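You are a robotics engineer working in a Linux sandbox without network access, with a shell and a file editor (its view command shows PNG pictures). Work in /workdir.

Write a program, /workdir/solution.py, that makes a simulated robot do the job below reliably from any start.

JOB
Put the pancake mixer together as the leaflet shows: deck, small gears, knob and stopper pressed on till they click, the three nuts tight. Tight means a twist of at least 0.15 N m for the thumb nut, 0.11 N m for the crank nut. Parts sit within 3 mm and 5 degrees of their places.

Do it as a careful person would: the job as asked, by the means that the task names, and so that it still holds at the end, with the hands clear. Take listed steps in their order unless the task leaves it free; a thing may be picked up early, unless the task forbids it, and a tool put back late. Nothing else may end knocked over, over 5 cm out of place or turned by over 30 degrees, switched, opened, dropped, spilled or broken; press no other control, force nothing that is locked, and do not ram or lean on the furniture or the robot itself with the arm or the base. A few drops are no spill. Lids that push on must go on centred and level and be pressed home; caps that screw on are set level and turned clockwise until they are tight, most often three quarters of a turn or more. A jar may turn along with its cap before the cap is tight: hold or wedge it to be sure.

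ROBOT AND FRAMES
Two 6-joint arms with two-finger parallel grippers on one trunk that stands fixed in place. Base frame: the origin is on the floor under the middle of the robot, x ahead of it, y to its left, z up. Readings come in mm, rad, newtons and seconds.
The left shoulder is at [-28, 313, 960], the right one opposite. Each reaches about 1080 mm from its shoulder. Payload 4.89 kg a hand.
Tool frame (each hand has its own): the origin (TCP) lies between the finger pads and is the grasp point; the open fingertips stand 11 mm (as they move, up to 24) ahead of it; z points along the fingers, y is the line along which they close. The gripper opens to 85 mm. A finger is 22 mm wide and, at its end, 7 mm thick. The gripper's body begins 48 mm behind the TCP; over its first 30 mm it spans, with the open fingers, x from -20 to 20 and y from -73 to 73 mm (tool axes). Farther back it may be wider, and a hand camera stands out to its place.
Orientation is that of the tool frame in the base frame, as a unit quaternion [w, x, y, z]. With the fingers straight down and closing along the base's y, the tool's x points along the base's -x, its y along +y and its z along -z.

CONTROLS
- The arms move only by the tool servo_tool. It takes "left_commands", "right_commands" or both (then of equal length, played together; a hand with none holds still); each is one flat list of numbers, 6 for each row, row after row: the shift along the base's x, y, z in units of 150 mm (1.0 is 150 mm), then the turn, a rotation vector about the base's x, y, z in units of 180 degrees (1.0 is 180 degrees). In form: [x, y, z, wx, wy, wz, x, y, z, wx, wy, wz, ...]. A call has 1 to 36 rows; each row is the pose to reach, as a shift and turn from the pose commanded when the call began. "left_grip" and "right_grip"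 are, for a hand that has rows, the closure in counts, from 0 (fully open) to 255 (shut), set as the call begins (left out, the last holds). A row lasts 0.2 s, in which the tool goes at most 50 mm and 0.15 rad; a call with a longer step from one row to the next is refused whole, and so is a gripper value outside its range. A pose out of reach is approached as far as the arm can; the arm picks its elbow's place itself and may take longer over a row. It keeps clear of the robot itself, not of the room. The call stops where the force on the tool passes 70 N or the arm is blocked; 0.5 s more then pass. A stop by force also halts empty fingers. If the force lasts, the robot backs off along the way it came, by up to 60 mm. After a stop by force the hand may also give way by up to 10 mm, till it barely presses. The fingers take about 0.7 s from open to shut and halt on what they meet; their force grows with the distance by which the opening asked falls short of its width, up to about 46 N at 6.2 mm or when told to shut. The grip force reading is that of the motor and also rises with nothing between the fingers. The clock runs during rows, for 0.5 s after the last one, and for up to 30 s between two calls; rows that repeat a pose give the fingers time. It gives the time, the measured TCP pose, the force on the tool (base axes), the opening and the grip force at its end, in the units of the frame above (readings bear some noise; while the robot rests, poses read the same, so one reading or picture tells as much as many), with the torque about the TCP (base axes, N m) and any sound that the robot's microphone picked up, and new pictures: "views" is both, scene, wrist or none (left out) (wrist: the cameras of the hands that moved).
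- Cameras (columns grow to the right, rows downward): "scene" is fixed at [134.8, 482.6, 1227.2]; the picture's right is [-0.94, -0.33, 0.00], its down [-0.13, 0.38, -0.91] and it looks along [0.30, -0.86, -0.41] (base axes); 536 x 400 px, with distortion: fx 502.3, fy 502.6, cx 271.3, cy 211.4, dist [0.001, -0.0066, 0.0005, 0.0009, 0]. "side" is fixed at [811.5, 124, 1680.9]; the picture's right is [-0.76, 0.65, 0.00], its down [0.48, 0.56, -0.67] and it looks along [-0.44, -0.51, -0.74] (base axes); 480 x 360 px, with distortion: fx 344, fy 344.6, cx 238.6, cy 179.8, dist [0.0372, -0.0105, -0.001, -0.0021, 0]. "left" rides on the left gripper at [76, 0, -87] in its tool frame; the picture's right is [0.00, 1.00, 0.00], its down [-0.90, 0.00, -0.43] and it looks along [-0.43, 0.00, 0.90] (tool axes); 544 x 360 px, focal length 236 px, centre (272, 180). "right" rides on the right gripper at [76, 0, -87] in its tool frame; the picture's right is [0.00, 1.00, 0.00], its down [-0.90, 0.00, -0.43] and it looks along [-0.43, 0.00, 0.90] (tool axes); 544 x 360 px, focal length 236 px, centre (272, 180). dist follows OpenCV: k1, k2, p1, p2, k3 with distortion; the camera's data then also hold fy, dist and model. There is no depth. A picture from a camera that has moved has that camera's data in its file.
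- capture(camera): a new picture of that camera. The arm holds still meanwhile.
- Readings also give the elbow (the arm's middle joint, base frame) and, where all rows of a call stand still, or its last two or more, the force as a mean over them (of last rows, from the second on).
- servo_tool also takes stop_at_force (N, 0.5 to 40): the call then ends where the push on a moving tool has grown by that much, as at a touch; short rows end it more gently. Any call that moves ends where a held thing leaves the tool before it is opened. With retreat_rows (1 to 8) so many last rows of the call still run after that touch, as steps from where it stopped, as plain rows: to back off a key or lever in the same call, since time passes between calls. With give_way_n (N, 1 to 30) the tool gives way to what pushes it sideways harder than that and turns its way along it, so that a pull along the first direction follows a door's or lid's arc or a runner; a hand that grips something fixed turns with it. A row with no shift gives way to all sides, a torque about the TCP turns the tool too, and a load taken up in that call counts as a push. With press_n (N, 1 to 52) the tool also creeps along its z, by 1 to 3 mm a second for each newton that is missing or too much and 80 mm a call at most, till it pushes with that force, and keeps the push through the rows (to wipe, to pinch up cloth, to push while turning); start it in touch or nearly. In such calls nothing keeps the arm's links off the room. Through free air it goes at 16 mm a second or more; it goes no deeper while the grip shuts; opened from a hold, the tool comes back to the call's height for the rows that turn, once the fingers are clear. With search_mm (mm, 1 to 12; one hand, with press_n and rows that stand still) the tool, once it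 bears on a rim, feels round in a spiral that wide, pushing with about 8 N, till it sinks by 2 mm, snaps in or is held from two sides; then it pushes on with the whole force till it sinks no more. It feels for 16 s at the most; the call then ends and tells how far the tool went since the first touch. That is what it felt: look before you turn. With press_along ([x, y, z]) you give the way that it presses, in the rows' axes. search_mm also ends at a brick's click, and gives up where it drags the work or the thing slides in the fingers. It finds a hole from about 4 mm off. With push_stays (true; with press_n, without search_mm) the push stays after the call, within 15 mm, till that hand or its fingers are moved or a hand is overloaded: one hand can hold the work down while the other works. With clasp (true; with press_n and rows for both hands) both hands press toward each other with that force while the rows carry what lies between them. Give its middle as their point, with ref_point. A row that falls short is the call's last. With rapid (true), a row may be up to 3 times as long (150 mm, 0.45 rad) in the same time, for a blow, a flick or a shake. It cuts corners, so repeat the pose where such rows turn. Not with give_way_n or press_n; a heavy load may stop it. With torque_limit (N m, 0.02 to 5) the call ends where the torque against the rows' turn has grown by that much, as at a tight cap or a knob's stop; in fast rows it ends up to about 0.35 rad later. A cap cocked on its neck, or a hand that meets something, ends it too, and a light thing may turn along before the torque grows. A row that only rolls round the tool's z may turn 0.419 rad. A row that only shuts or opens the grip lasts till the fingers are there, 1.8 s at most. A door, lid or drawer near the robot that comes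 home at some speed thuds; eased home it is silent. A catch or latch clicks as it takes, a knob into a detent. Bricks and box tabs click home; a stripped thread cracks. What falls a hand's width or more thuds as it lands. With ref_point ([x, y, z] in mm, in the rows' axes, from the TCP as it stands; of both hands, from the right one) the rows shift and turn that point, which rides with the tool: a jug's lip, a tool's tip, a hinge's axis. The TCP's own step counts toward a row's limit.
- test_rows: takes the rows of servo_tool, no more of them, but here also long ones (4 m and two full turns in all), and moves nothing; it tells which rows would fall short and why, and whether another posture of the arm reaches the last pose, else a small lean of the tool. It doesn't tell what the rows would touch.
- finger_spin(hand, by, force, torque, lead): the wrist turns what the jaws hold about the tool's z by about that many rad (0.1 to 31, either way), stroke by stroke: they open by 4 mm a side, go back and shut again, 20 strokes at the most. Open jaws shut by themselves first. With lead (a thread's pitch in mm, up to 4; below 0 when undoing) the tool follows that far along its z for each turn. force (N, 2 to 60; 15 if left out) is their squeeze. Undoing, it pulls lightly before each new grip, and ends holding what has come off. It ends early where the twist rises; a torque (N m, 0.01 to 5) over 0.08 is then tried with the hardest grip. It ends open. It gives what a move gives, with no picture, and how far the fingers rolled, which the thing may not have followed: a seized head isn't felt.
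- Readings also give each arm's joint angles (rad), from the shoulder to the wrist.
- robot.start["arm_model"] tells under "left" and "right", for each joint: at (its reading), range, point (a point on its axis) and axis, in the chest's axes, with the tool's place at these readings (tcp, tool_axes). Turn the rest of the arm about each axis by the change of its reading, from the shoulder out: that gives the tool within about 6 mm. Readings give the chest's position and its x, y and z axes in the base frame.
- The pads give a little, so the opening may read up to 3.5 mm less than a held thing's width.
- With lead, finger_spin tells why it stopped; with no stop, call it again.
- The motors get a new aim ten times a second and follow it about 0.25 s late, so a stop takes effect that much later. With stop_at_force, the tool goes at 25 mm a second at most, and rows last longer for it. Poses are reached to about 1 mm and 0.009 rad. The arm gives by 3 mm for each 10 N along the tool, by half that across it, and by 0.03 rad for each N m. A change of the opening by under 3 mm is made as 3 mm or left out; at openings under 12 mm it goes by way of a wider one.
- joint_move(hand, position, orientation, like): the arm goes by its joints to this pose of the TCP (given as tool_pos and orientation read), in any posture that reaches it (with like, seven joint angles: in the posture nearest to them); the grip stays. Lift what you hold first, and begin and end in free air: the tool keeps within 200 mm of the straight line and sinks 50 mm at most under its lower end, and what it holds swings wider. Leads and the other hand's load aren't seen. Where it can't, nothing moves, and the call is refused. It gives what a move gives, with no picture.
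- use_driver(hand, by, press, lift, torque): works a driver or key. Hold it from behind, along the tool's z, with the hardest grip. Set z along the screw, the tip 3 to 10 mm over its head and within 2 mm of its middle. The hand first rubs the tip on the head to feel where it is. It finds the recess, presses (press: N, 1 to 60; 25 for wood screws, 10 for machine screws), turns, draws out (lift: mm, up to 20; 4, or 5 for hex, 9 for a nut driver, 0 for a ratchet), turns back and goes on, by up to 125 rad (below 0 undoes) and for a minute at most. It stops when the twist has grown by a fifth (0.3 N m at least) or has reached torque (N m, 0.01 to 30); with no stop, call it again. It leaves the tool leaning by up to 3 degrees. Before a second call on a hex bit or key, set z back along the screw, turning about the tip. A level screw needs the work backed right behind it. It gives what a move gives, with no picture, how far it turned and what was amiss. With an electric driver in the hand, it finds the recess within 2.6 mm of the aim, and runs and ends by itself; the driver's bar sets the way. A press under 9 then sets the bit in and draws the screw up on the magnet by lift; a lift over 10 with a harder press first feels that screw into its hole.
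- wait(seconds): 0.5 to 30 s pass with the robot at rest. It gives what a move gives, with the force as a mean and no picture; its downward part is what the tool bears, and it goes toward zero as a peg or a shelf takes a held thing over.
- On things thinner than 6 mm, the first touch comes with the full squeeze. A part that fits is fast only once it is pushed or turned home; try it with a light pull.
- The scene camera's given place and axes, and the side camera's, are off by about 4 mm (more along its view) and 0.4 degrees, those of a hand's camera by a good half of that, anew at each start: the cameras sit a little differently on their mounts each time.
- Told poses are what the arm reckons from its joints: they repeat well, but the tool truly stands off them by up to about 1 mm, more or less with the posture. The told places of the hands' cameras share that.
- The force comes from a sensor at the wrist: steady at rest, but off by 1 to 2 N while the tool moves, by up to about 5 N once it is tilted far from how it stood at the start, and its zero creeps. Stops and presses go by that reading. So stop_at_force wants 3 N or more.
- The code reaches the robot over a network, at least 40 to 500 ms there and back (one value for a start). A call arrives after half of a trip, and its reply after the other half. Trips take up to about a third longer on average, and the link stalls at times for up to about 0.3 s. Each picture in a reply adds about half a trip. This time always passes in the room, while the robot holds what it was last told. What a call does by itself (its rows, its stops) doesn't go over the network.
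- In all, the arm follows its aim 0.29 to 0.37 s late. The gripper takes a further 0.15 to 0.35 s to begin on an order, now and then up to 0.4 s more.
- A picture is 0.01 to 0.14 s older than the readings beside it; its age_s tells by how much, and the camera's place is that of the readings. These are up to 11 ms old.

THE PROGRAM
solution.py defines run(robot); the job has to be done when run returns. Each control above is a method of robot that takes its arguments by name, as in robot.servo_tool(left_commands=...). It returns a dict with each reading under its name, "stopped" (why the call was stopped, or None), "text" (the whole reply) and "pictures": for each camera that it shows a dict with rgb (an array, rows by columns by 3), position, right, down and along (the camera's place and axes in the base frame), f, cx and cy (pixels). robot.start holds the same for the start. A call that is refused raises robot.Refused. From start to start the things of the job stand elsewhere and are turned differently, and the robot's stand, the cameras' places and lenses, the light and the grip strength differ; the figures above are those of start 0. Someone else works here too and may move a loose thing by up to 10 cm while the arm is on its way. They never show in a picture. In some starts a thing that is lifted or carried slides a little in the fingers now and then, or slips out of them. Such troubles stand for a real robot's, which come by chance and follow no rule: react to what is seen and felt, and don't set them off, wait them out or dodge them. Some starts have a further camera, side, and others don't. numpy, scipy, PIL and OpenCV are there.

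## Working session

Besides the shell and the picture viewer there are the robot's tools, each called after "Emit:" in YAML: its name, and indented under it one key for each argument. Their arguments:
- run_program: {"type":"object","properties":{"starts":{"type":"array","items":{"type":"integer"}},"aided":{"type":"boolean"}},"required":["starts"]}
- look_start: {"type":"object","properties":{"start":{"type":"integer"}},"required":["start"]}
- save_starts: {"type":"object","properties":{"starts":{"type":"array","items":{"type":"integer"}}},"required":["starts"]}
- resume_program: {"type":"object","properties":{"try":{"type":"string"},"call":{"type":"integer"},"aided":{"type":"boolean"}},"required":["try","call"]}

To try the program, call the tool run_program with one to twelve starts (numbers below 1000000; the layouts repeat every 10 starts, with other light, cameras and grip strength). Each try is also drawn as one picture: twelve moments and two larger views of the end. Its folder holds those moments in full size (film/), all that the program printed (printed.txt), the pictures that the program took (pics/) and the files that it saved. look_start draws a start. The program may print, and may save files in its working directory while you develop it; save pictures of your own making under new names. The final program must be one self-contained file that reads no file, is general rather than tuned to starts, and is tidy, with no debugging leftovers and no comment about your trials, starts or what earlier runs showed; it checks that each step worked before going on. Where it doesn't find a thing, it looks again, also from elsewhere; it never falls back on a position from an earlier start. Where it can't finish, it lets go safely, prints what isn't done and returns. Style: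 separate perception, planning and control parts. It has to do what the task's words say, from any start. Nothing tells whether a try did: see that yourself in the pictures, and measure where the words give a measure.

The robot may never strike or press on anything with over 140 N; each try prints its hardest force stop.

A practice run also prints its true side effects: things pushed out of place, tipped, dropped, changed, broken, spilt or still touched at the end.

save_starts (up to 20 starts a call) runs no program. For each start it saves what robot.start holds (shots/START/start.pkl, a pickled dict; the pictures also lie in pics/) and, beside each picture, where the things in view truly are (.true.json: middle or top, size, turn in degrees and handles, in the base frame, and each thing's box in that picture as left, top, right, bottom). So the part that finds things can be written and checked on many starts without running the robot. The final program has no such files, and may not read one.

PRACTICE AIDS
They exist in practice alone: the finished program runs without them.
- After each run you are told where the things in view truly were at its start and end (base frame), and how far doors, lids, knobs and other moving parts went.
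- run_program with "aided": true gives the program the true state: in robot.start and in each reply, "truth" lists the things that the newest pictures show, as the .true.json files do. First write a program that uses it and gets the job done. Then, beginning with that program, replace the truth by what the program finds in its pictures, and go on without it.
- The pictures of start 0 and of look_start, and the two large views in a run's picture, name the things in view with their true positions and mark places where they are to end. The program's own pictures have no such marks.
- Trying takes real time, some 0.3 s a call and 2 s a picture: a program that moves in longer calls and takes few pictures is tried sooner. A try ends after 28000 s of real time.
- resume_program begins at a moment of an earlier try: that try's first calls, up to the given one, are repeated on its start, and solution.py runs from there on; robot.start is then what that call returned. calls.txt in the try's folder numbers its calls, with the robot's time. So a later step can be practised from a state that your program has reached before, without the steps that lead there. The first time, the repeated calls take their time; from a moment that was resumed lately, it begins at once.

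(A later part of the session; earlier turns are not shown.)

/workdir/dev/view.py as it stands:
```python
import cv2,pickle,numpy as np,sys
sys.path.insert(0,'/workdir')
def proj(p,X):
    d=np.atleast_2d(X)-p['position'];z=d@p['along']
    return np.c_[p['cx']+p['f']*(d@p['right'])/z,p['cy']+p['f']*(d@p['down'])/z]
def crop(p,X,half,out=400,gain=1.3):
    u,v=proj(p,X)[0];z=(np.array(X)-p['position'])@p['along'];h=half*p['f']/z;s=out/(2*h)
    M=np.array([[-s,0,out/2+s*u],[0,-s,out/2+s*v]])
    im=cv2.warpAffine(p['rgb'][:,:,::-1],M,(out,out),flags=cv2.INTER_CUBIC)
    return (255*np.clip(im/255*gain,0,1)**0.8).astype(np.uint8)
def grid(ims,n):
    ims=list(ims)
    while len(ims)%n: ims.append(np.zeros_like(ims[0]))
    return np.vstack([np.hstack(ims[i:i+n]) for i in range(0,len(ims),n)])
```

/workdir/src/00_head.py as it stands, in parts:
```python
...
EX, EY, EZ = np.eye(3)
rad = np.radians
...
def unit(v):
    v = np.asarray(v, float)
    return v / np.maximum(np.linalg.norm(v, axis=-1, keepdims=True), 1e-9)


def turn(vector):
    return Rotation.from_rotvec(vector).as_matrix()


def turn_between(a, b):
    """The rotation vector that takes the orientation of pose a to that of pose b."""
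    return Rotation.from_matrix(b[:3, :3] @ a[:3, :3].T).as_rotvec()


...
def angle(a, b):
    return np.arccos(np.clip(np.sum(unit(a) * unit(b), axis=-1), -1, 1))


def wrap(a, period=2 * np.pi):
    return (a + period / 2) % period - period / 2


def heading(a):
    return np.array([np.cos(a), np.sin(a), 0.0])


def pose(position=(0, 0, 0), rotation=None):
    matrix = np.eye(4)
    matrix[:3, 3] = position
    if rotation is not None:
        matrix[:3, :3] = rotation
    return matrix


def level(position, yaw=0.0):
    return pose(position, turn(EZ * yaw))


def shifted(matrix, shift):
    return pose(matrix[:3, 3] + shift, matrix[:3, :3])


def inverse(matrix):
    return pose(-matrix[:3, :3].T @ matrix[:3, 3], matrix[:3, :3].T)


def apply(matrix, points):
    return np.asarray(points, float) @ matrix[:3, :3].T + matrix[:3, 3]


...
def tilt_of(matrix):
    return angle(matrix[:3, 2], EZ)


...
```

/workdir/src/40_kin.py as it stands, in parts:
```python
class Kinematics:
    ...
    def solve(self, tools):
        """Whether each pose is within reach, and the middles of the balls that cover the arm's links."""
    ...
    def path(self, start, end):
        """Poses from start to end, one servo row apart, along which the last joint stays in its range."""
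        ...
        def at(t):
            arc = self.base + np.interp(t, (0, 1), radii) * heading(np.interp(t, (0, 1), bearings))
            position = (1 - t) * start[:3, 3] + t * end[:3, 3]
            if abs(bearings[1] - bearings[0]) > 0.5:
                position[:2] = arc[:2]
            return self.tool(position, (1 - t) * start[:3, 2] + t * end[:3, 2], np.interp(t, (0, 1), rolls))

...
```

View /workdir/tmp/a.png

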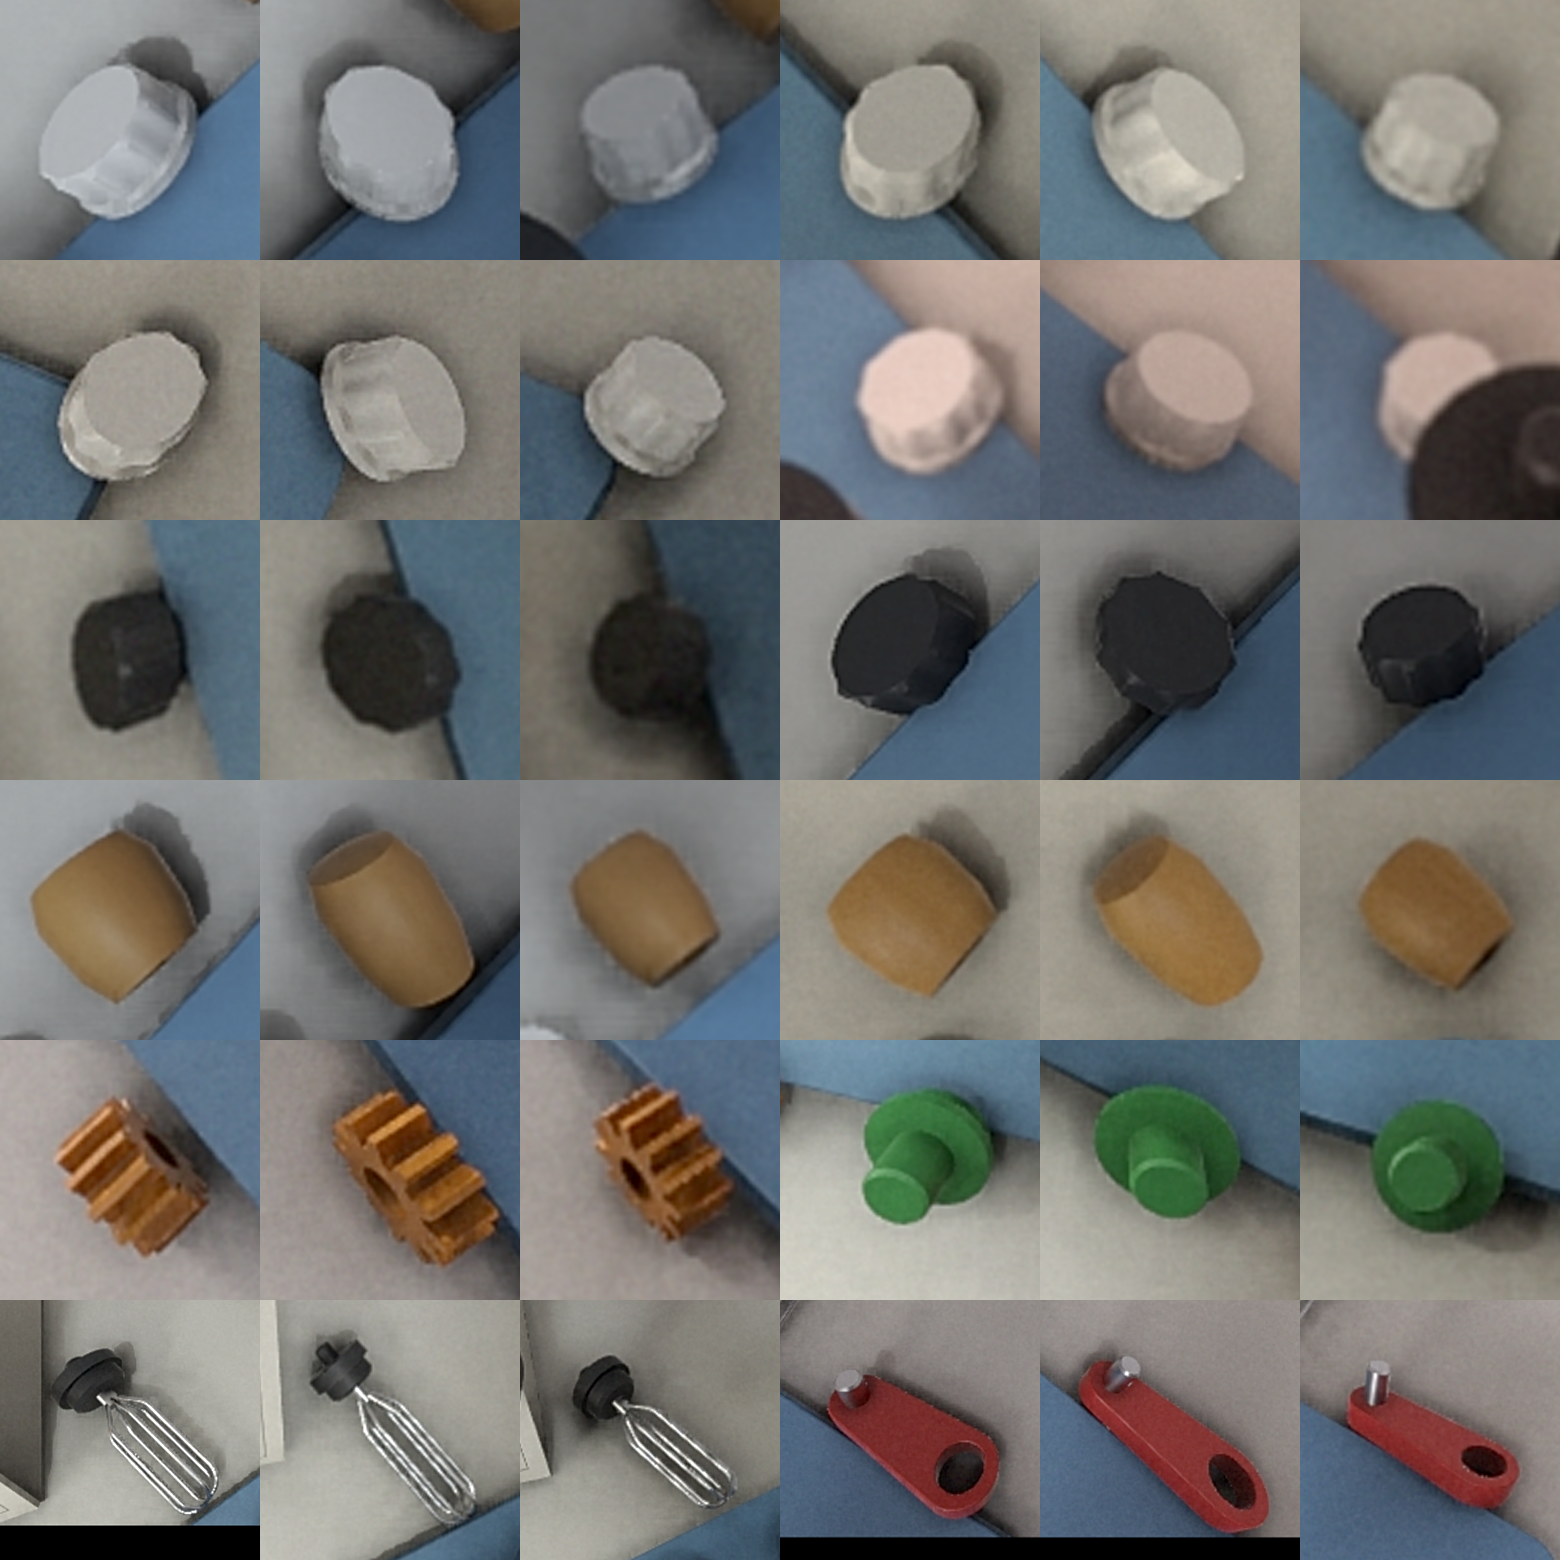

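```bash
cd /workdir; cat > src/10_shapes.py <<'E'

# ======================================================================================
# Shapes
# ======================================================================================


@dataclass(frozen=True)
class Lathe:
    """A round body, given by (height, radius) pairs. With `to`, its axis is swept into an oblong."""
    profile: tuple
    at: tuple = (0, 0)
    to: tuple = None
    taper: float = 0.0
    teeth: int = 0
    coloured: bool = True
    airy: bool = False

    def tooth(self, bearing):
        """How far the outline lies inside the circle of the teeth's tips."""
        if not self.teeth:
            return 0.0
        phase = np.abs(wrap(bearing * self.teeth)) / np.pi
        return -np.interp(phase, *TOOTH_FORM[self.teeth])

    def distance(self, points):
        heights, radii = np.array(self.profile, float).T
        x, y, z = points[..., 0] - self.at[0], points[..., 1] - self.at[1], points[..., 2]
        radius = np.interp(z, heights, radii)
        if self.to:
            dx, dy = np.subtract(self.to, self.at)
            share = np.clip((x * dx + y * dy) / (dx * dx + dy * dy), 0, 1)
            x, y, radius = x - share * dx, y - share * dy, radius + share * self.taper
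        if self.teeth:
            radius = radius + self.tooth(np.arctan2(y, x))
        side, end = np.hypot(x, y) - radius, np.maximum(heights[0] - z, z - heights[-1])
        return np.where((side > 0) & (end > 0), np.hypot(side, end), np.maximum(side, end))

    def ends(self):
        return [(self.at, 0.0)] + ([(self.to, self.taper)] if self.to else [])

    def outline(self, height, radius, spacing):
        """Evenly spaced points around the body at one height, with their tangents."""
        bearings = np.linspace(-np.pi, np.pi, 1441)
        ring = np.c_[np.cos(bearings), np.sin(bearings)]
        line = self.at + ring * np.reshape(radius + self.tooth(bearings), (-1, 1))
        if self.to:
            far = self.to + ring * (radius + self.taper)
            line = np.where((np.sum((far - line) * ring, 1) > 0)[:, None], far, line)
        line = np.vstack([line[:-1], line[:1]])
        length = np.r_[0, np.cumsum(np.linalg.norm(np.diff(line, axis=0), axis=1))]
        marks = np.linspace(0, length[-1], max(12, int(length[-1] / spacing)), endpoint=False)

        def along(s):
            return np.column_stack([np.interp(s % length[-1], length, c) for c in line.T] + [np.full(len(s), height)])

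        return along(marks), unit(along(marks + 0.2) - along(marks - 0.2))

    def creases(self):
        """The profile's corners that show as edges."""
        line = np.array(self.profile, float)
        steps = np.diff(line, axis=0)
        bends = angle(steps[:-1], steps[1:]) > rad(25)
        return [] if self.airy else line[np.r_[True, bends, True]]

    def flanks(self, eye, spacing):
        """Points on the lines along which the body's side turns away from the eye, with their tangents."""
        found = []
        for (centre, extra), (low, high) in itertools.product(self.ends(), zip(self.profile, self.profile[1:])):
            rise = high[0] - low[0]
            if rise < 2 or self.teeth:
                continue
            slope, offset = (high[1] - low[1]) / rise, eye[:2] - centre
            cosine = (low[1] + extra + slope * (eye[2] - low[0])) / max(np.hypot(*offset), 1e-6)
            if abs(cosine) < 0.95:
                count = max(1, int(rise / spacing))
                up = (np.arange(count)[:, None] + 0.5) * rise / count
                for sign in (-1, 1):
                    out = heading(np.arctan2(offset[1], offset[0]) + sign * np.arccos(cosine))
                    points = np.r_[centre, low[0]] + (low[1] + extra + slope * up) * out + up * EZ
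                    found.append((points, np.tile(unit(EZ + slope * out), (count, 1))))
        return found


class Shape:
    """Bodies less holes. `period` is the yaw after which it looks the same (0 if round)."""

    def __init__(self, bodies, holes=(), period=0.0, spacing=2.0):
        self.bodies, self.holes, self.period, self.spacing = list(bodies), list(holes), period, spacing
        self.hulls = [np.vstack([b.outline(*corner, max(spacing, corner[1] / 4))[0] for corner in pair])
                      for b in self.bodies for pair in zip(b.profile, b.profile[1:]) if pair[1][0] - pair[0][0] > 0.1]
        self.tinted = [b.coloured for b in self.bodies for low, high in zip(b.profile, b.profile[1:])
                       if high[0] - low[0] > 0.1]
        self.skin = np.vstack([b.outline(z, np.interp(z, *np.array(b.profile).T), 5.0)[0] for b in self.bodies
                               for z in np.union1d(np.array(b.profile)[:, 0],
                                                   np.arange(b.profile[0][0], b.profile[-1][0], 6.0))])
        low, high = self.skin.min(0), self.skin.max(0)
        self.middle, self.height = (low + high) / 2, high[2]
        self.radius = np.linalg.norm(self.skin - self.middle, axis=1).max()
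        rims = [lathe.outline(*corner, spacing) for lathe in self.bodies + self.holes for corner in lathe.creases()]
        points, tangents = (np.vstack(column) for column in zip(*rims))
        real = (np.abs(self.distance(points, filled=True)) < 0.15) | (self._hollow(points) < 0.15)
        self.rims = points[real], tangents[real]

    def _hollow(self, points):
        return np.min([np.full(points.shape[:-1], np.inf)] + [hole.distance(points) for hole in self.holes], axis=0)

    def distance(self, points, filled=True, airy=True):
        """Signed distance from the surface; `filled` leaves the holes out, `airy` counts wire cages as solid."""
        solid = np.min([b.distance(points) for b in self.bodies if airy or not b.airy], axis=0)
        if filled or not self.holes:
            return solid
        return np.maximum(solid, -self._hollow(points) - 0.6 * (solid > -0.6) * (self._hollow(points) < 0))

    def hides(self, points, eye, depth=0.25):
        """Which points are hidden from the eye by this shape; all in the shape's frame."""
        rays = unit(eye - points)
        closest = np.sum((self.middle - points) * rays, 1)
        miss = np.linalg.norm(points + closest[:, None] * rays - self.middle, axis=1)
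        hidden = np.zeros(len(points), bool)
        near = (miss < self.radius) & (closest > -self.radius)
        if near.any():
            begin = np.maximum(closest[near] - self.radius, 0)[:, None]
            steps = begin + 0.8 + 2 * self.radius * np.linspace(0, 1, int(12 + self.radius / 2)) ** 1.6
            probes = points[near, None] + steps[..., None] * rays[near, None]
            solid = self.distance(probes, airy=False) < -depth
            if self.holes:
                solid[solid] = self._hollow(probes[solid]) > depth
            hidden[near] = solid.any(1)
        return hidden

    def edges(self, eye):
        """The edge points that an eye at this place sees, with their tangents."""
        flanks = [line for body in self.bodies for line in body.flanks(eye, self.spacing)]
        points, tangents = self.rims
        if flanks:
            extra, directions = (np.vstack(column) for column in zip(*flanks))
            real = np.abs(self.distance(extra)) < 0.15
            points, tangents = np.vstack([points, extra[real]]), np.vstack([tangents, directions[real]])
        seen = ~self.hides(points, eye)
        return points[seen], tangents[seen]


def rod(low, high, radius, **more):
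    return Lathe(((low, radius), (high, radius)), **more)


def steps(*levels, **more):
    """A body of stacked cylinders, each given as (low, high, radius)."""
    return Lathe(tuple(corner for low, high, r in levels for corner in ((low + 1e-3, r), (high, r))), **more)

E
python3 - <<'E'
import re
s=open('/workdir/src/10_shapes.py').read()
a=s.index('    def distance(self, points, filled=True, airy=True):');b=s.index('    def hides(')
s=s[:a]+'''    def distance(self, points, airy=True):
        """Signed distance from the surface, with the holes filled; `airy` counts wire cages as solid."""
        return np.min([b.distance(points) for b in self.bodies if airy or not b.airy], axis=0)

'''+s[b:]
s=s.replace("self.distance(points, filled=True)","self.distance(points)")
open('/workdir/src/10_shapes.py','w').write(s)
E
cat > src/15_parts.py <<'E'

TOOTH_FORM = {12: ((0, 0.17, 0.5, 0.62, 1), (0, 0, 2, 4.5, 4.5)), 32: ((0, 0.22, 0.5, 0.68, 1), (0, 0, 2, 4.5, 4.5))}
S = {}
S['mixer bowl'] = Shape([Lathe(((0, 66), (12, 76), (101, 85), (101.01, 87), (105, 87)))], [rod(5, 105, 81)], spacing=6)
S['gear deck'] = Shape([steps((0, 6, 80), (6, 10, 87)), steps((10, 60, 6), (60, 73, 3), coloured=False),
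    rod(10, 47, 3, at=(70, 0), coloured=False), rod(10, 47, 3, at=(-70, 0), coloured=False)],
    [rod(6, 10, 14.5, at=(44, 0)), rod(6, 10, 14.5, at=(-44, 0)), rod(6, 10, 12.5, at=(0, -58))], period=2 * np.pi, spacing=4)
S['filler stopper'] = Shape([steps((0, 7, 12.3), (7, 10, 16), (10, 23, 8))])
S['wire beater'] = Shape([steps((78, 87, 14), (87, 94, 18), (94, 106, 5)),
    Lathe(((0, 8), (6, 12), (60, 12), (72, 3), (78, 3)), coloured=False, airy=True)], spacing=2.5)
S['small gear'] = Shape([rod(0, 12, 14, teeth=12)], [rod(0, 12, 5)], period=rad(30), spacing=1.5)
S['large gear wheel'] = Shape([rod(0, 12, 34, teeth=32), steps((12, 36, 11), (36, 50, 9))], [rod(0, 50, 6.3)], period=rad(11.25), spacing=2)
S['gear cover'] = Shape([rod(0, 27, 38, at=(-46, 0), to=(46, 0)), rod(27, 36, 17)],
    [rod(0, 24, 35, at=(-46, 0), to=(46, 0)), rod(24, 36, 11.7), rod(24, 27, 3.7, at=(70, 0)), rod(24, 27, 3.7, at=(-70, 0))], period=np.pi, spacing=4)
S['thumb nut'] = Shape([steps((0, 4, 8), (4, 15.5, 11.8))], [rod(0, 10, 3)], spacing=1.5)
S['crank nut'] = Shape([steps((0, 2.5, 13.5), (2.5, 15.5, 11.8))], [rod(0, 10, 3)], spacing=1.5)
S['crank arm'] = Shape([rod(0, 12, 15, to=(54, 0), taper=-4), rod(12, 28, 5, at=(54, 0), coloured=False)], [rod(0, 12, 9.3)], period=2 * np.pi, spacing=2.5)
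S['crank knob'] = Shape([Lathe(((0, 9.5), (8, 12), (20, 13.2), (26, 12.5), (31, 10.5)))], [rod(0, 16, 5)], spacing=1.5)
E
cat > src/20_fit.py <<'E'

# ======================================================================================
# Perception: pictures and the fitting of shapes to them
# ======================================================================================


def sample(image, pixels):
    """Bilinear samples of an image at an array of (column, row) places."""
    flat = pixels.reshape(len(pixels), -1, 2).astype(np.float32)
    values = cv2.remap(image, flat[..., 0], flat[..., 1], cv2.INTER_LINEAR, borderMode=cv2.BORDER_REPLICATE)
    return values.reshape(pixels.shape[:-1] + image.shape[2:])


class Lens:
    """A pinhole camera at a pose whose axes are the picture's right, its down and the way it looks."""

    def __init__(self, camera, focal, centre):
        self.camera, self.focal, self.centre = camera, focal, np.array(centre, float)

    @property
    def eye(self):
        return self.camera[:3, 3]

    def depth(self, points):
        return (points - self.eye) @ self.camera[:3, 2]

    def project(self, points):
        local = (points - self.eye) @ self.camera[:3, :3]
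        return self.centre + self.focal * local[..., :2] / np.maximum(local[..., 2:], 1.0)

    def rays(self, pixels):
        flat = (np.asarray(pixels, float) - self.centre) / self.focal
        return unit(np.concatenate([flat, np.ones_like(flat[..., :1])], -1)) @ self.camera[:3, :3].T

    def at_height(self, pixels, height):
        rays = self.rays(pixels)
        return self.eye + rays * ((height - self.eye[2]) / np.minimum(rays[..., 2:], -1e-3))


class View(Lens):
    """A picture of the hand camera. `free` marks the pixels that the gripper does not cover."""

    def __init__(self, rgb, camera, focal, centre, free=None):
        super().__init__(camera, focal, centre)
        self.image = cv2.GaussianBlur(rgb.astype(np.float32), (0, 0), 0.6)
        self.free = np.ones(rgb.shape[:2], np.float32) if free is None else free.astype(np.float32)
        self.free[:3] = self.free[-3:] = self.free[:, :3] = self.free[:, -3:] = 0
        self.floor = 0.25 * np.percentile(self.image, 80)

    def shows(self, points):
        return sample(self.free, self.project(points)) > 0.99

    def trace(self, points, tangents):
        """Where edge points fall in the picture, and the directions across the edge there."""
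        pixels = self.project(points)
        along = unit(self.project(points + 0.1 * tangents) - pixels)
        return pixels, np.c_[-along[:, 1], along[:, 0]]

    def find_edges(self, pixels, normals, reach):
        """For each place: how far along its normal the nearest clear edge lies, and that edge's contrast."""
        across = np.arange(-reach - 1.0, reach + 1.01, 0.5)
        sideways = np.array([-0.7, 0.0, 0.7])[:, None, None] * np.c_[normals[:, 1], -normals[:, 0]][:, None, None]
        lines = pixels[:, None, None] + across[:, None] * normals[:, None, None] + sideways
        profile = sample(self.image, lines).mean(1)
        slope = np.linalg.norm(profile[:, 2:] - profile[:, :-2], axis=-1)
        contrast = slope / (profile[:, 1:-1].mean(-1) + self.floor)
        peaks = (slope[:, 1:-1] >= slope[:, :-2]) & (slope[:, 1:-1] > slope[:, 2:])
        merit = peaks * np.sqrt(contrast[:, 1:-1]) * np.exp(-0.5 * (across[2:-2] / (0.8 * reach)) ** 2)
        best, rows = merit.argmax(1) + 1, np.arange(len(pixels))
        before, peak, after = (slope[rows, best + k] for k in (-1, 0, 1))
        offset = across[1:-1][best] + 0.25 * (before - after) / np.minimum(before - 2 * peak + after, -1e-6)
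        found = merit.max(1) > 0
        return np.where(found, offset, 0.0), np.where(found, contrast[rows, best], 0.0)


def visible_edges(shape, placed, view, others=()):
    """The shape's edge points and tangents that show in the view, in the shape's frame."""
    points, tangents = shape.edges(apply(inverse(placed), view.eye))
    world = apply(placed, points)
    seen = view.shows(world)
    for other, there in others:
        back = inverse(there)
        seen &= ~other.hides(apply(back, world), apply(back, view.eye), depth=0.0)
    return points[seen], tangents[seen]


def edge_terms(placed, view, points, tangents, reach):
    """Edge points in the world, their offsets in pixels, their weights, and how a shift moves them."""
    world = apply(placed, points)
    pixels, normals = view.trace(world, tangents @ placed[:3, :3].T)
    offsets, contrast = view.find_edges(pixels, normals, reach)
    weights = np.clip((contrast - 0.015) / 0.1, 0, 1) / (1 + (offsets / (0.3 * reach)) ** 2)
    flat = (pixels - view.centre) / view.focal
    gain = np.c_[normals, -np.sum(normals * flat, 1)] @ view.camera[:3, :3].T
    return world, offsets, weights, gain * (view.focal / view.depth(world))[:, None]


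def twisted(placed, pivot, twist):
    """The pose after a shift twist[:3] and a turn twist[3:] about the pivot."""
    rotation = turn(twist[3:])
    return pose(pivot + twist[:3] + rotation @ (placed[:3, 3] - pivot), rotation @ placed[:3, :3])


def stiffness(axes, shifts, turns):
    """A prior's information matrix, from its spreads along and about the given axes."""
    matrix = np.zeros((6, 6))
    matrix[:3, :3] = axes @ np.diag(np.power(shifts, -2.0)) @ axes.T
    matrix[3:, 3:] = axes @ np.diag(np.power(turns, -2.0)) @ axes.T
    return matrix


LOOSE = stiffness(np.eye(3), (20, 20, 20), (1, 1, 1))


def refine(shape, placed, views, others=(), reaches=(5, 3, 2), prior=LOOSE, pivot=None, anchor=None):
    """Moves the shape till its edges lie on those of the views. The prior holds it to the anchor pose."""
    anchor = placed if anchor is None else anchor
    pivot = shape.middle if pivot is None else pivot
    for reach in reaches:
        edges = [(view, *visible_edges(shape, placed, view, others)) for view in views]
        edges = [entry for entry in edges if len(entry[1]) > 5]
        for _ in range(3 if edges else 0):
            middle = apply(placed, pivot)
            world, offsets, weights, gain = (np.concatenate(column) for column in
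                                             zip(*(edge_terms(placed, *entry, reach) for entry in edges)))
            rows = np.c_[gain, np.cross(world - middle, gain)]
            drift = np.r_[middle - apply(anchor, pivot), turn_between(anchor, placed)]
            system = rows.T @ (rows * weights[:, None]) + prior + 0.05 * LOOSE
            if not shape.period:
                system[3:, 3:] += 1e6 * np.outer(placed[:3, 2], placed[:3, 2])
            placed = twisted(placed, middle, np.linalg.solve(system, rows.T @ (weights * offsets) - prior @ drift))
    return placed

E
cat > dev/dims.py <<'E'
import sys,pickle;sys.path.insert(0,'/workdir/dev')
import view as V
for f in ['00_head','10_shapes','15_parts','20_fit']: exec(open(f'/workdir/src/{f}.py').read())
def mk(p): return View(p['rgb'],pose(p['position'],np.column_stack([p['right'],p['down'],p['along']])),p['f'],(p['cx']-.5,p['cy']-.5))
def draw(shape,T,v,half,out=330,others=()):
    c=apply(T,shape.middle);u=v.project(c);s=out/(2*half*v.focal/v.depth(c))
    im=cv2.warpAffine(v.image[:,:,::-1],np.array([[s,0,out/2-s*u[0]],[0,s,out/2-s*u[1]]]),(out,out),flags=cv2.INTER_CUBIC)
    im=(255*np.clip(im/(v.floor*4.6),0,1)**.7).astype(np.uint8)
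    for q in v.project(apply(T,visible_edges(shape,T,v,others)[0])): cv2.circle(im,tuple(np.int32(((q-u)*s+out/2)*8)),9,(0,255,255),-1,cv2.LINE_AA,3)
    return im
def quality(shape,T,vs):
    w=[edge_terms(T,v,*visible_edges(shape,T,v),2)[2] for v in vs];return np.concatenate(w).mean()
def start_fit(name,t,vs):
    sh=S[name];best=None
    yaws=[rad(t['yaw'])+sh.period*i/4 for i in range(4)] if sh.period and sh.period<1 else [rad(t['yaw'])]
    for y in yaws:
        T=level([0,0,0],y);T=shifted(T,t['centre']-apply(T,sh.middle));T=refine(sh,T,vs,reaches=(4,3,2,2));q=quality(sh,T,vs)
        if best is None or q>best[0]:best=(q,T)
    return best
def dimfit(sh,cases):
    """per (ring) radial and height corrections, marginalising pose"""
    keys={};A=[];
    N=200;H=np.zeros((N,N));g=np.zeros(N);cnt=np.zeros(N)
    lathes=sh.bodies+sh.holes
    for T,vs in cases:
        rows=[];o=[];w=[]
        for v in vs:
            p,t=visible_edges(sh,T,v)
            if len(p)<5: continue
            W,off,wt,gain=edge_terms(T,v,p,t,2);gl=gain@T[:3,:3]
            R=np.zeros((len(p),N+6));R[:,N:]=np.c_[gain,np.cross(W-T[:3,3],gain)]
            d=np.abs([l.distance(p) for l in lathes]);d[:len(sh.bodies)]+=.01
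            for i in range(len(p)):
                side=abs(t[i,2])>.1
                li=int(np.argmin(d[:,i]));l=lathes[li];pr=np.array(l.profile)
                c=np.array(l.at,float)
                if l.to: e=np.subtract(l.to,l.at);c=c+np.clip((p[i,:2]-c)@e/(e@e),0,1)*e
                rr=np.linalg.norm(p[i,:2]-c);out=np.r_[(p[i,:2]-c)/rr,0]
                if side:
                    j=np.searchsorted(pr[:,0],p[i,2])-1;k=(li,'side',round(pr[j,0],1),round(pr[j+1,0],1))
                    R[i,keys.setdefault(k+('r',),len(keys))]=gl[i]@out;cnt[keys[k+('r',)]]+=wt[i]
                else:
                    j=np.argmin(np.abs(pr[:,0]-p[i,2])*10+np.abs(pr[:,1]-rr)*.1);k=(li,'rim',round(pr[j,0],1),round(pr[j,1],1))
                    R[i,keys.setdefault(k+('r',),len(keys))]=gl[i]@out;R[i,keys.setdefault(k+('z',),len(keys))]=gl[i,2];cnt[keys[k+('r',)]]+=wt[i]
                if l.at!=(0,0) and not l.to: R[i,keys.setdefault((li,'at',*l.at,'out'),len(keys))]=gl[i]@np.r_[unit(l.at),0]
            rows.append(R);o.append(off);w.append(wt)
        R=np.vstack(rows);o=np.concatenate(o);w=np.concatenate(w);M=R.T@(R*w[:,None]);b=R.T@(w*o)
        K=np.linalg.inv(M[N:,N:]+np.eye(6)*1e-2);H+=M[:N,:N]-M[:N,N:]@K@M[N:,:N];g+=b[:N]-M[:N,N:]@K@b[N:]
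    x=np.linalg.solve(H+np.eye(N)*2,g)
    for k in sorted(keys):
        if k[-1]=='r': print('   ',k[:-1],'dr %.2f'%x[keys[k]],('dz %.2f'%x[keys[k[:-1]+('z',)]]) if k[1]=='rim' else '','n',int(cnt[keys[k]]))
        if k[-1]=='out': print('   ',k,'%.2f'%x[keys[k]])
if __name__=='__main__':
    D=[pickle.load(open(f'/workdir/data/d{s}.pkl','rb')) for s in range(10)]
    ims=[]
    for name in S:
        if len(sys.argv)>1 and not any(a in name for a in sys.argv[1:]):continue
        cases=[]
        for s,d in enumerate(D):
            ls=[l for l in d['log'] if l['name']==name]
            for i in range(0,len(ls),3):
                t=ls[i]['thing']
                if t['tilt'] or not any(u['name']==name and u['centre']==t['centre'] for u in ls[i+2]['truth']):continue
                vs=[mk(l['pic']) for l in ls[i:i+3]];q,T=start_fit(name,t,vs);cases.append((T,vs,q,np.r_[apply(T,S[name].middle)-t['centre'],np.degrees(tilt_of(T))]))
        E=np.array([c[3] for c in cases]);print(name,len(cases),'q',np.round([c[2] for c in cases],2),'err',np.round(np.median(E,0),1),np.round(E.std(0),1))
        dimfit(S[name],[c[:2] for c in cases])
        T,vs=max(cases,key=lambda c:c[2])[:2];ims+=[draw(S[name],T,v,S[name].radius*1.15,400) for v in vs[1:]]
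    cv2.imwrite('/workdir/tmp/a.png',V.grid(ims,4))
E
time python3 dev/dims.py
```

```text
mixer bowl 10 q [0.3  0.27 0.28 0.27 0.33 0.33 0.29 0.36 0.32 0.27] err [-0.  -0.2 -0.4  0.8] [1.3 0.8 1.3 0.8]
    (0, 'rim', np.float64(12.0), np.float64(76.0)) dr 0.04 dz -0.07 n 290
    (0, 'rim', np.float64(101.0), np.float64(87.0)) dr 0.11 dz -0.09 n 202
    (0, 'rim', np.float64(105.0), np.float64(87.0)) dr 0.11 dz 0.02 n 871
    (0, 'side', np.float64(12.0), np.float64(101.0)) dr 0.24  n 2
    (0, 'side', np.float64(101.0), np.float64(105.0)) dr 0.01  n 12
    (1, 'rim', np.int64(5), np.int64(81)) dr -0.05 dz -0.01 n 220
    (1, 'rim', np.int64(105), np.int64(81)) dr 0.15 dz 0.17 n 878
gear deck 6 q [0.54 0.62 0.61 0.62 0.59 0.53] err [ 0.2 -0.9  2.5  0.4] [1.2 1.6 1.9 0.1]
    (0, 'rim', np.float64(6.0), np.float64(87.0)) dr 0.06 dz 1.15 n 307
    (0, 'rim', np.float64(10.0), np.float64(87.0)) dr 0.04 dz -0.14 n 1756
    (0, 'side', np.float64(6.0), np.float64(10.0)) dr 0.08  n 11
    (1, 'rim', np.float64(10.0), np.float64(6.0)) dr -0.03 dz -0.07 n 74
    (1, 'rim', np.float64(60.0), np.float64(3.0)) dr -0.09 dz 0.28 n 55
    (1, 'rim', np.float64(60.0), np.float64(6.0)) dr -0.11 dz -0.01 n 99
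    (1, 'rim', np.float64(73.0), np.float64(3.0)) dr -0.27 dz -0.80 n 63
    (1, 'side', np.float64(10.0), np.float64(60.0)) dr -0.13  n 208
    (1, 'side', np.float64(60.0), np.float64(73.0)) dr -0.03  n 53
    (2, 'at', 70, 0, 'out') -0.06
    (2, 'rim', np.int64(47), np.int64(3)) dr -0.26 dz -0.76 n 55
    (2, 'side', np.int64(10), np.int64(47)) dr -0.08  n 154
    (3, 'at', -70, 0, 'out') -0.01
    (3, 'rim', np.int64(47), np.int64(3)) dr -0.33 dz -0.70 n 65
    (3, 'side', np.int64(10), np.int64(47)) dr -0.18  n 160
    (4, 'at', 44, 0, 'out') -0.86
    (4, 'rim', np.float64(6.0), np.float64(14.5)) dr -0.08 dz 1.35 n 76
    (4, 'rim', np.float64(10.0), np.float64(14.5)) dr -0.11 dz -0.21 n 118
    (5, 'at', -44, 0, 'out') -0.87
    (5, 'rim', np.float64(6.0), np.float64(14.5)) dr -0.02 dz 0.85 n 85
    (5, 'rim', np.float64(10.0), np.float64(14.5)) dr -0.10 dz -0.39 n 113
    (6, 'at', 0, -58, 'out') 1.14
    (6, 'rim', np.float64(6.0), np.float64(12.5)) dr 0.04 dz -0.16 n 58
    (6, 'rim', np.float64(10.0), np.float64(12.5)) dr -0.15 dz -0.39 n 103
filler stopper 8 q [0.64 0.53 0.67 0.61 0.61 0.59 0.64 0.57] err [-0.2 -0.3 -1.5  1.4] [1.1 1.5 2.6 0.8]
    (0, 'rim', np.float64(0.0), np.float64(12.3)) dr -0.02 dz -0.04 n 36
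    (0, 'rim', np.float64(7.0), np.float64(16.0)) dr -0.04 dz 0.29 n 386
    (0, 'rim', np.float64(10.0), np.float64(8.0)) dr -0.02 dz 0.46 n 161
    (0, 'rim', np.float64(10.0), np.float64(16.0)) dr 0.05 dz -0.31 n 824
    (0, 'rim', np.float64(23.0), np.float64(8.0)) dr -0.13 dz -0.39 n 319
    (0, 'side', np.float64(7.0), np.float64(10.0)) dr -0.01  n 34
    (0, 'side', np.float64(10.0), np.float64(23.0)) dr -0.17  n 135
wire beater 14 q [0.62 0.47 0.5  0.56 0.59 0.65 0.62 0.66 0.59 0.57 0.51 0.51 0.51 0.51] err [-0.1  0.1  0.3  1. ] [1.5 1.  2.  0.7]
    (0, 'rim', np.float64(78.0), np.float64(14.0)) dr 0.28 dz 0.96 n 100
    (0, 'rim', np.float64(87.0), np.float64(18.0)) dr -0.12 dz -0.46 n 622
    (0, 'rim', np.float64(94.0), np.float64(5.0)) dr -0.08 dz 0.25 n 134
    (0, 'rim', np.float64(94.0), np.float64(18.0)) dr -0.02 dz -0.12 n 1139
    (0, 'rim', np.float64(106.0), np.float64(5.0)) dr -0.13 dz -0.61 n 172
    (0, 'side', np.float64(87.0), np.float64(94.0)) dr -0.11  n 110
    (0, 'side', np.float64(94.0), np.float64(106.0)) dr -0.06  n 158
    (1, 'side', np.int64(6), np.int64(60)) dr -0.03  n 877
small gear 11 q [0.46 0.62 0.29 0.29 0.51 0.69 0.5  0.67 0.71 0.69 0.44] err [-0.2  0.2 -0.5  0.9] [0.8 0.8 2.  4.4]
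    (0, 'rim', np.int64(0), np.int64(14)) dr -0.01 dz 0.15 n 548
    (0, 'rim', np.int64(12), np.int64(14)) dr 0.17 dz -0.02 n 1803
    (1, 'rim', np.int64(0), np.int64(5)) dr 0.21 dz -0.21 n 118
    (1, 'rim', np.int64(12), np.int64(5)) dr -0.04 dz 0.08 n 363
large gear wheel 7 q [0.34 0.29 0.34 0.36 0.38 0.39 0.36] err [0.4 0.1 0.7 1.1] [0.6 0.6 0.9 0.7]
    (0, 'rim', np.int64(0), np.int64(34)) dr -0.10 dz 0.15 n 242
    (0, 'rim', np.int64(12), np.int64(34)) dr 0.02 dz 0.06 n 1399
    (1, 'rim', np.float64(12.0), np.float64(11.0)) dr -0.07 dz -0.08 n 101
    (1, 'rim', np.float64(36.0), np.float64(9.0)) dr -0.02 dz 0.10 n 149
    (1, 'rim', np.float64(36.0), np.float64(11.0)) dr -0.05 dz 0.34 n 230
    (1, 'rim', np.float64(50.0), np.float64(9.0)) dr -0.13 dz -0.23 n 197
    (1, 'side', np.float64(12.0), np.float64(36.0)) dr -0.08  n 202
    (1, 'side', np.float64(36.0), np.float64(50.0)) dr -0.06  n 133
    (2, 'rim', np.float64(50.0), np.float64(6.3)) dr -0.06 dz -0.34 n 188
gear cover 9 q [0.65 0.63 0.65 0.63 0.68 0.68 0.65 0.64 0.56] err [ 0.6 -0.3 -2.7  0.7] [1.8 1.2 2.7 0.2]
    (0, 'rim', np.int64(0), np.int64(38)) dr -0.10 dz -0.01 n 523
    (0, 'rim', np.int64(27), np.int64(38)) dr -0.04 dz -0.79 n 1879
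    (0, 'side', np.int64(0), np.int64(27)) dr -0.01  n 178
    (1, 'rim', np.int64(36), np.int64(17)) dr 0.05 dz 1.02 n 353
    (1, 'side', np.int64(27), np.int64(36)) dr -0.04  n 71
    (2, 'rim', np.int64(0), np.int64(35)) dr 0.12 dz 0.04 n 3
    (2, 'rim', np.int64(24), np.int64(35)) dr -0.00 dz -0.26 n 326
    (3, 'rim', np.float64(36.0), np.float64(11.7)) dr -0.15 dz 1.19 n 219
    (4, 'at', 70, 0, 'out') -0.02
    (4, 'rim', np.float64(27.0), np.float64(3.7)) dr -0.09 dz -0.54 n 207
    (5, 'at', -70, 0, 'out') 0.11
    (5, 'rim', np.float64(27.0), np.float64(3.7)) dr -0.07 dz -0.63 n 152
thumb nut 18 q [0.56 0.57 0.56 0.58 0.51 0.53 0.55 0.56 0.54 0.54 0.6  0.56 0.58 0.58
 0.54 0.57 0.59 0.59] err [ 0.1  0.1 -2.1  5.5] [1.7 1.3 2.4 1.4]
    (0, 'rim', np.float64(4.0), np.float64(11.8)) dr 0.06 dz 0.18 n 817
    (0, 'rim', np.float64(15.5), np.float64(11.8)) dr -0.06 dz -0.17 n 1442
    (0, 'side', np.float64(4.0), np.float64(15.5)) dr 0.08  n 422
crank nut 4 q [0.51 0.53 0.48 0.4 ] err [ 0.1  0.2 -1.2  3.3] [2.1 1.3 2.2 0.8]
    (0, 'rim', np.float64(0.0), np.float64(13.5)) dr 0.00 dz 0.41 n 194
    (0, 'rim', np.float64(2.5), np.float64(11.8)) dr 0.10 dz 0.15 n 83
    (0, 'rim', np.float64(2.5), np.float64(13.5)) dr 0.10 dz -0.16 n 256
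    (0, 'rim', np.float64(15.5), np.float64(11.8)) dr -0.06 dz -0.40 n 296
    (0, 'side', np.float64(0.0), np.float64(2.5)) dr 0.03  n 17
    (0, 'side', np.float64(2.5), np.float64(15.5)) dr 0.16  n 59
crank arm 7 q [0.56 0.62 0.63 0.68 0.6  0.63 0.61] err [ 1.3  0.4 -1.1  1. ] [1.9 1.2 2.  0.3]
    (0, 'rim', np.int64(0), np.int64(15)) dr -0.04 dz 0.64 n 410
    (0, 'rim', np.int64(12), np.int64(15)) dr -0.05 dz -0.38 n 1111
    (0, 'side', np.int64(0), np.int64(12)) dr 0.06  n 112
    (1, 'at', 54, 0, 'out') 0.24
    (1, 'rim', np.int64(28), np.int64(5)) dr -0.08 dz -0.69 n 136
    (1, 'side', np.int64(12), np.int64(28)) dr -0.06  n 114
    (2, 'rim', np.float64(0.0), np.float64(9.3)) dr 0.07 dz 0.45 n 105
    (2, 'rim', np.float64(12.0), np.float64(9.3)) dr 0.05 dz -0.03 n 327
crank knob 7 q [0.55 0.58 0.6  0.64 0.6  0.61 0.46] err [-0.1 -0.6 -2.2  2.1] [1.7 1.2 2.7 0.3]
    (0, 'rim', np.float64(0.0), np.float64(9.5)) dr 0.18 dz 0.30 n 129
    (0, 'rim', np.float64(31.0), np.float64(10.5)) dr 0.38 dz -0.35 n 450
    (0, 'side', np.float64(0.0), np.float64(8.0)) dr 0.13  n 91
    (0, 'side', np.float64(8.0), np.float64(20.0)) dr 0.13  n 215
    (0, 'side', np.float64(20.0), np.float64(26.0)) dr 0.15  n 79
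    (0, 'side', np.float64(26.0), np.float64(31.0)) dr 0.21  n 80
real	0m11.466s
user	0m13.892s
sys	0m0.656s
```

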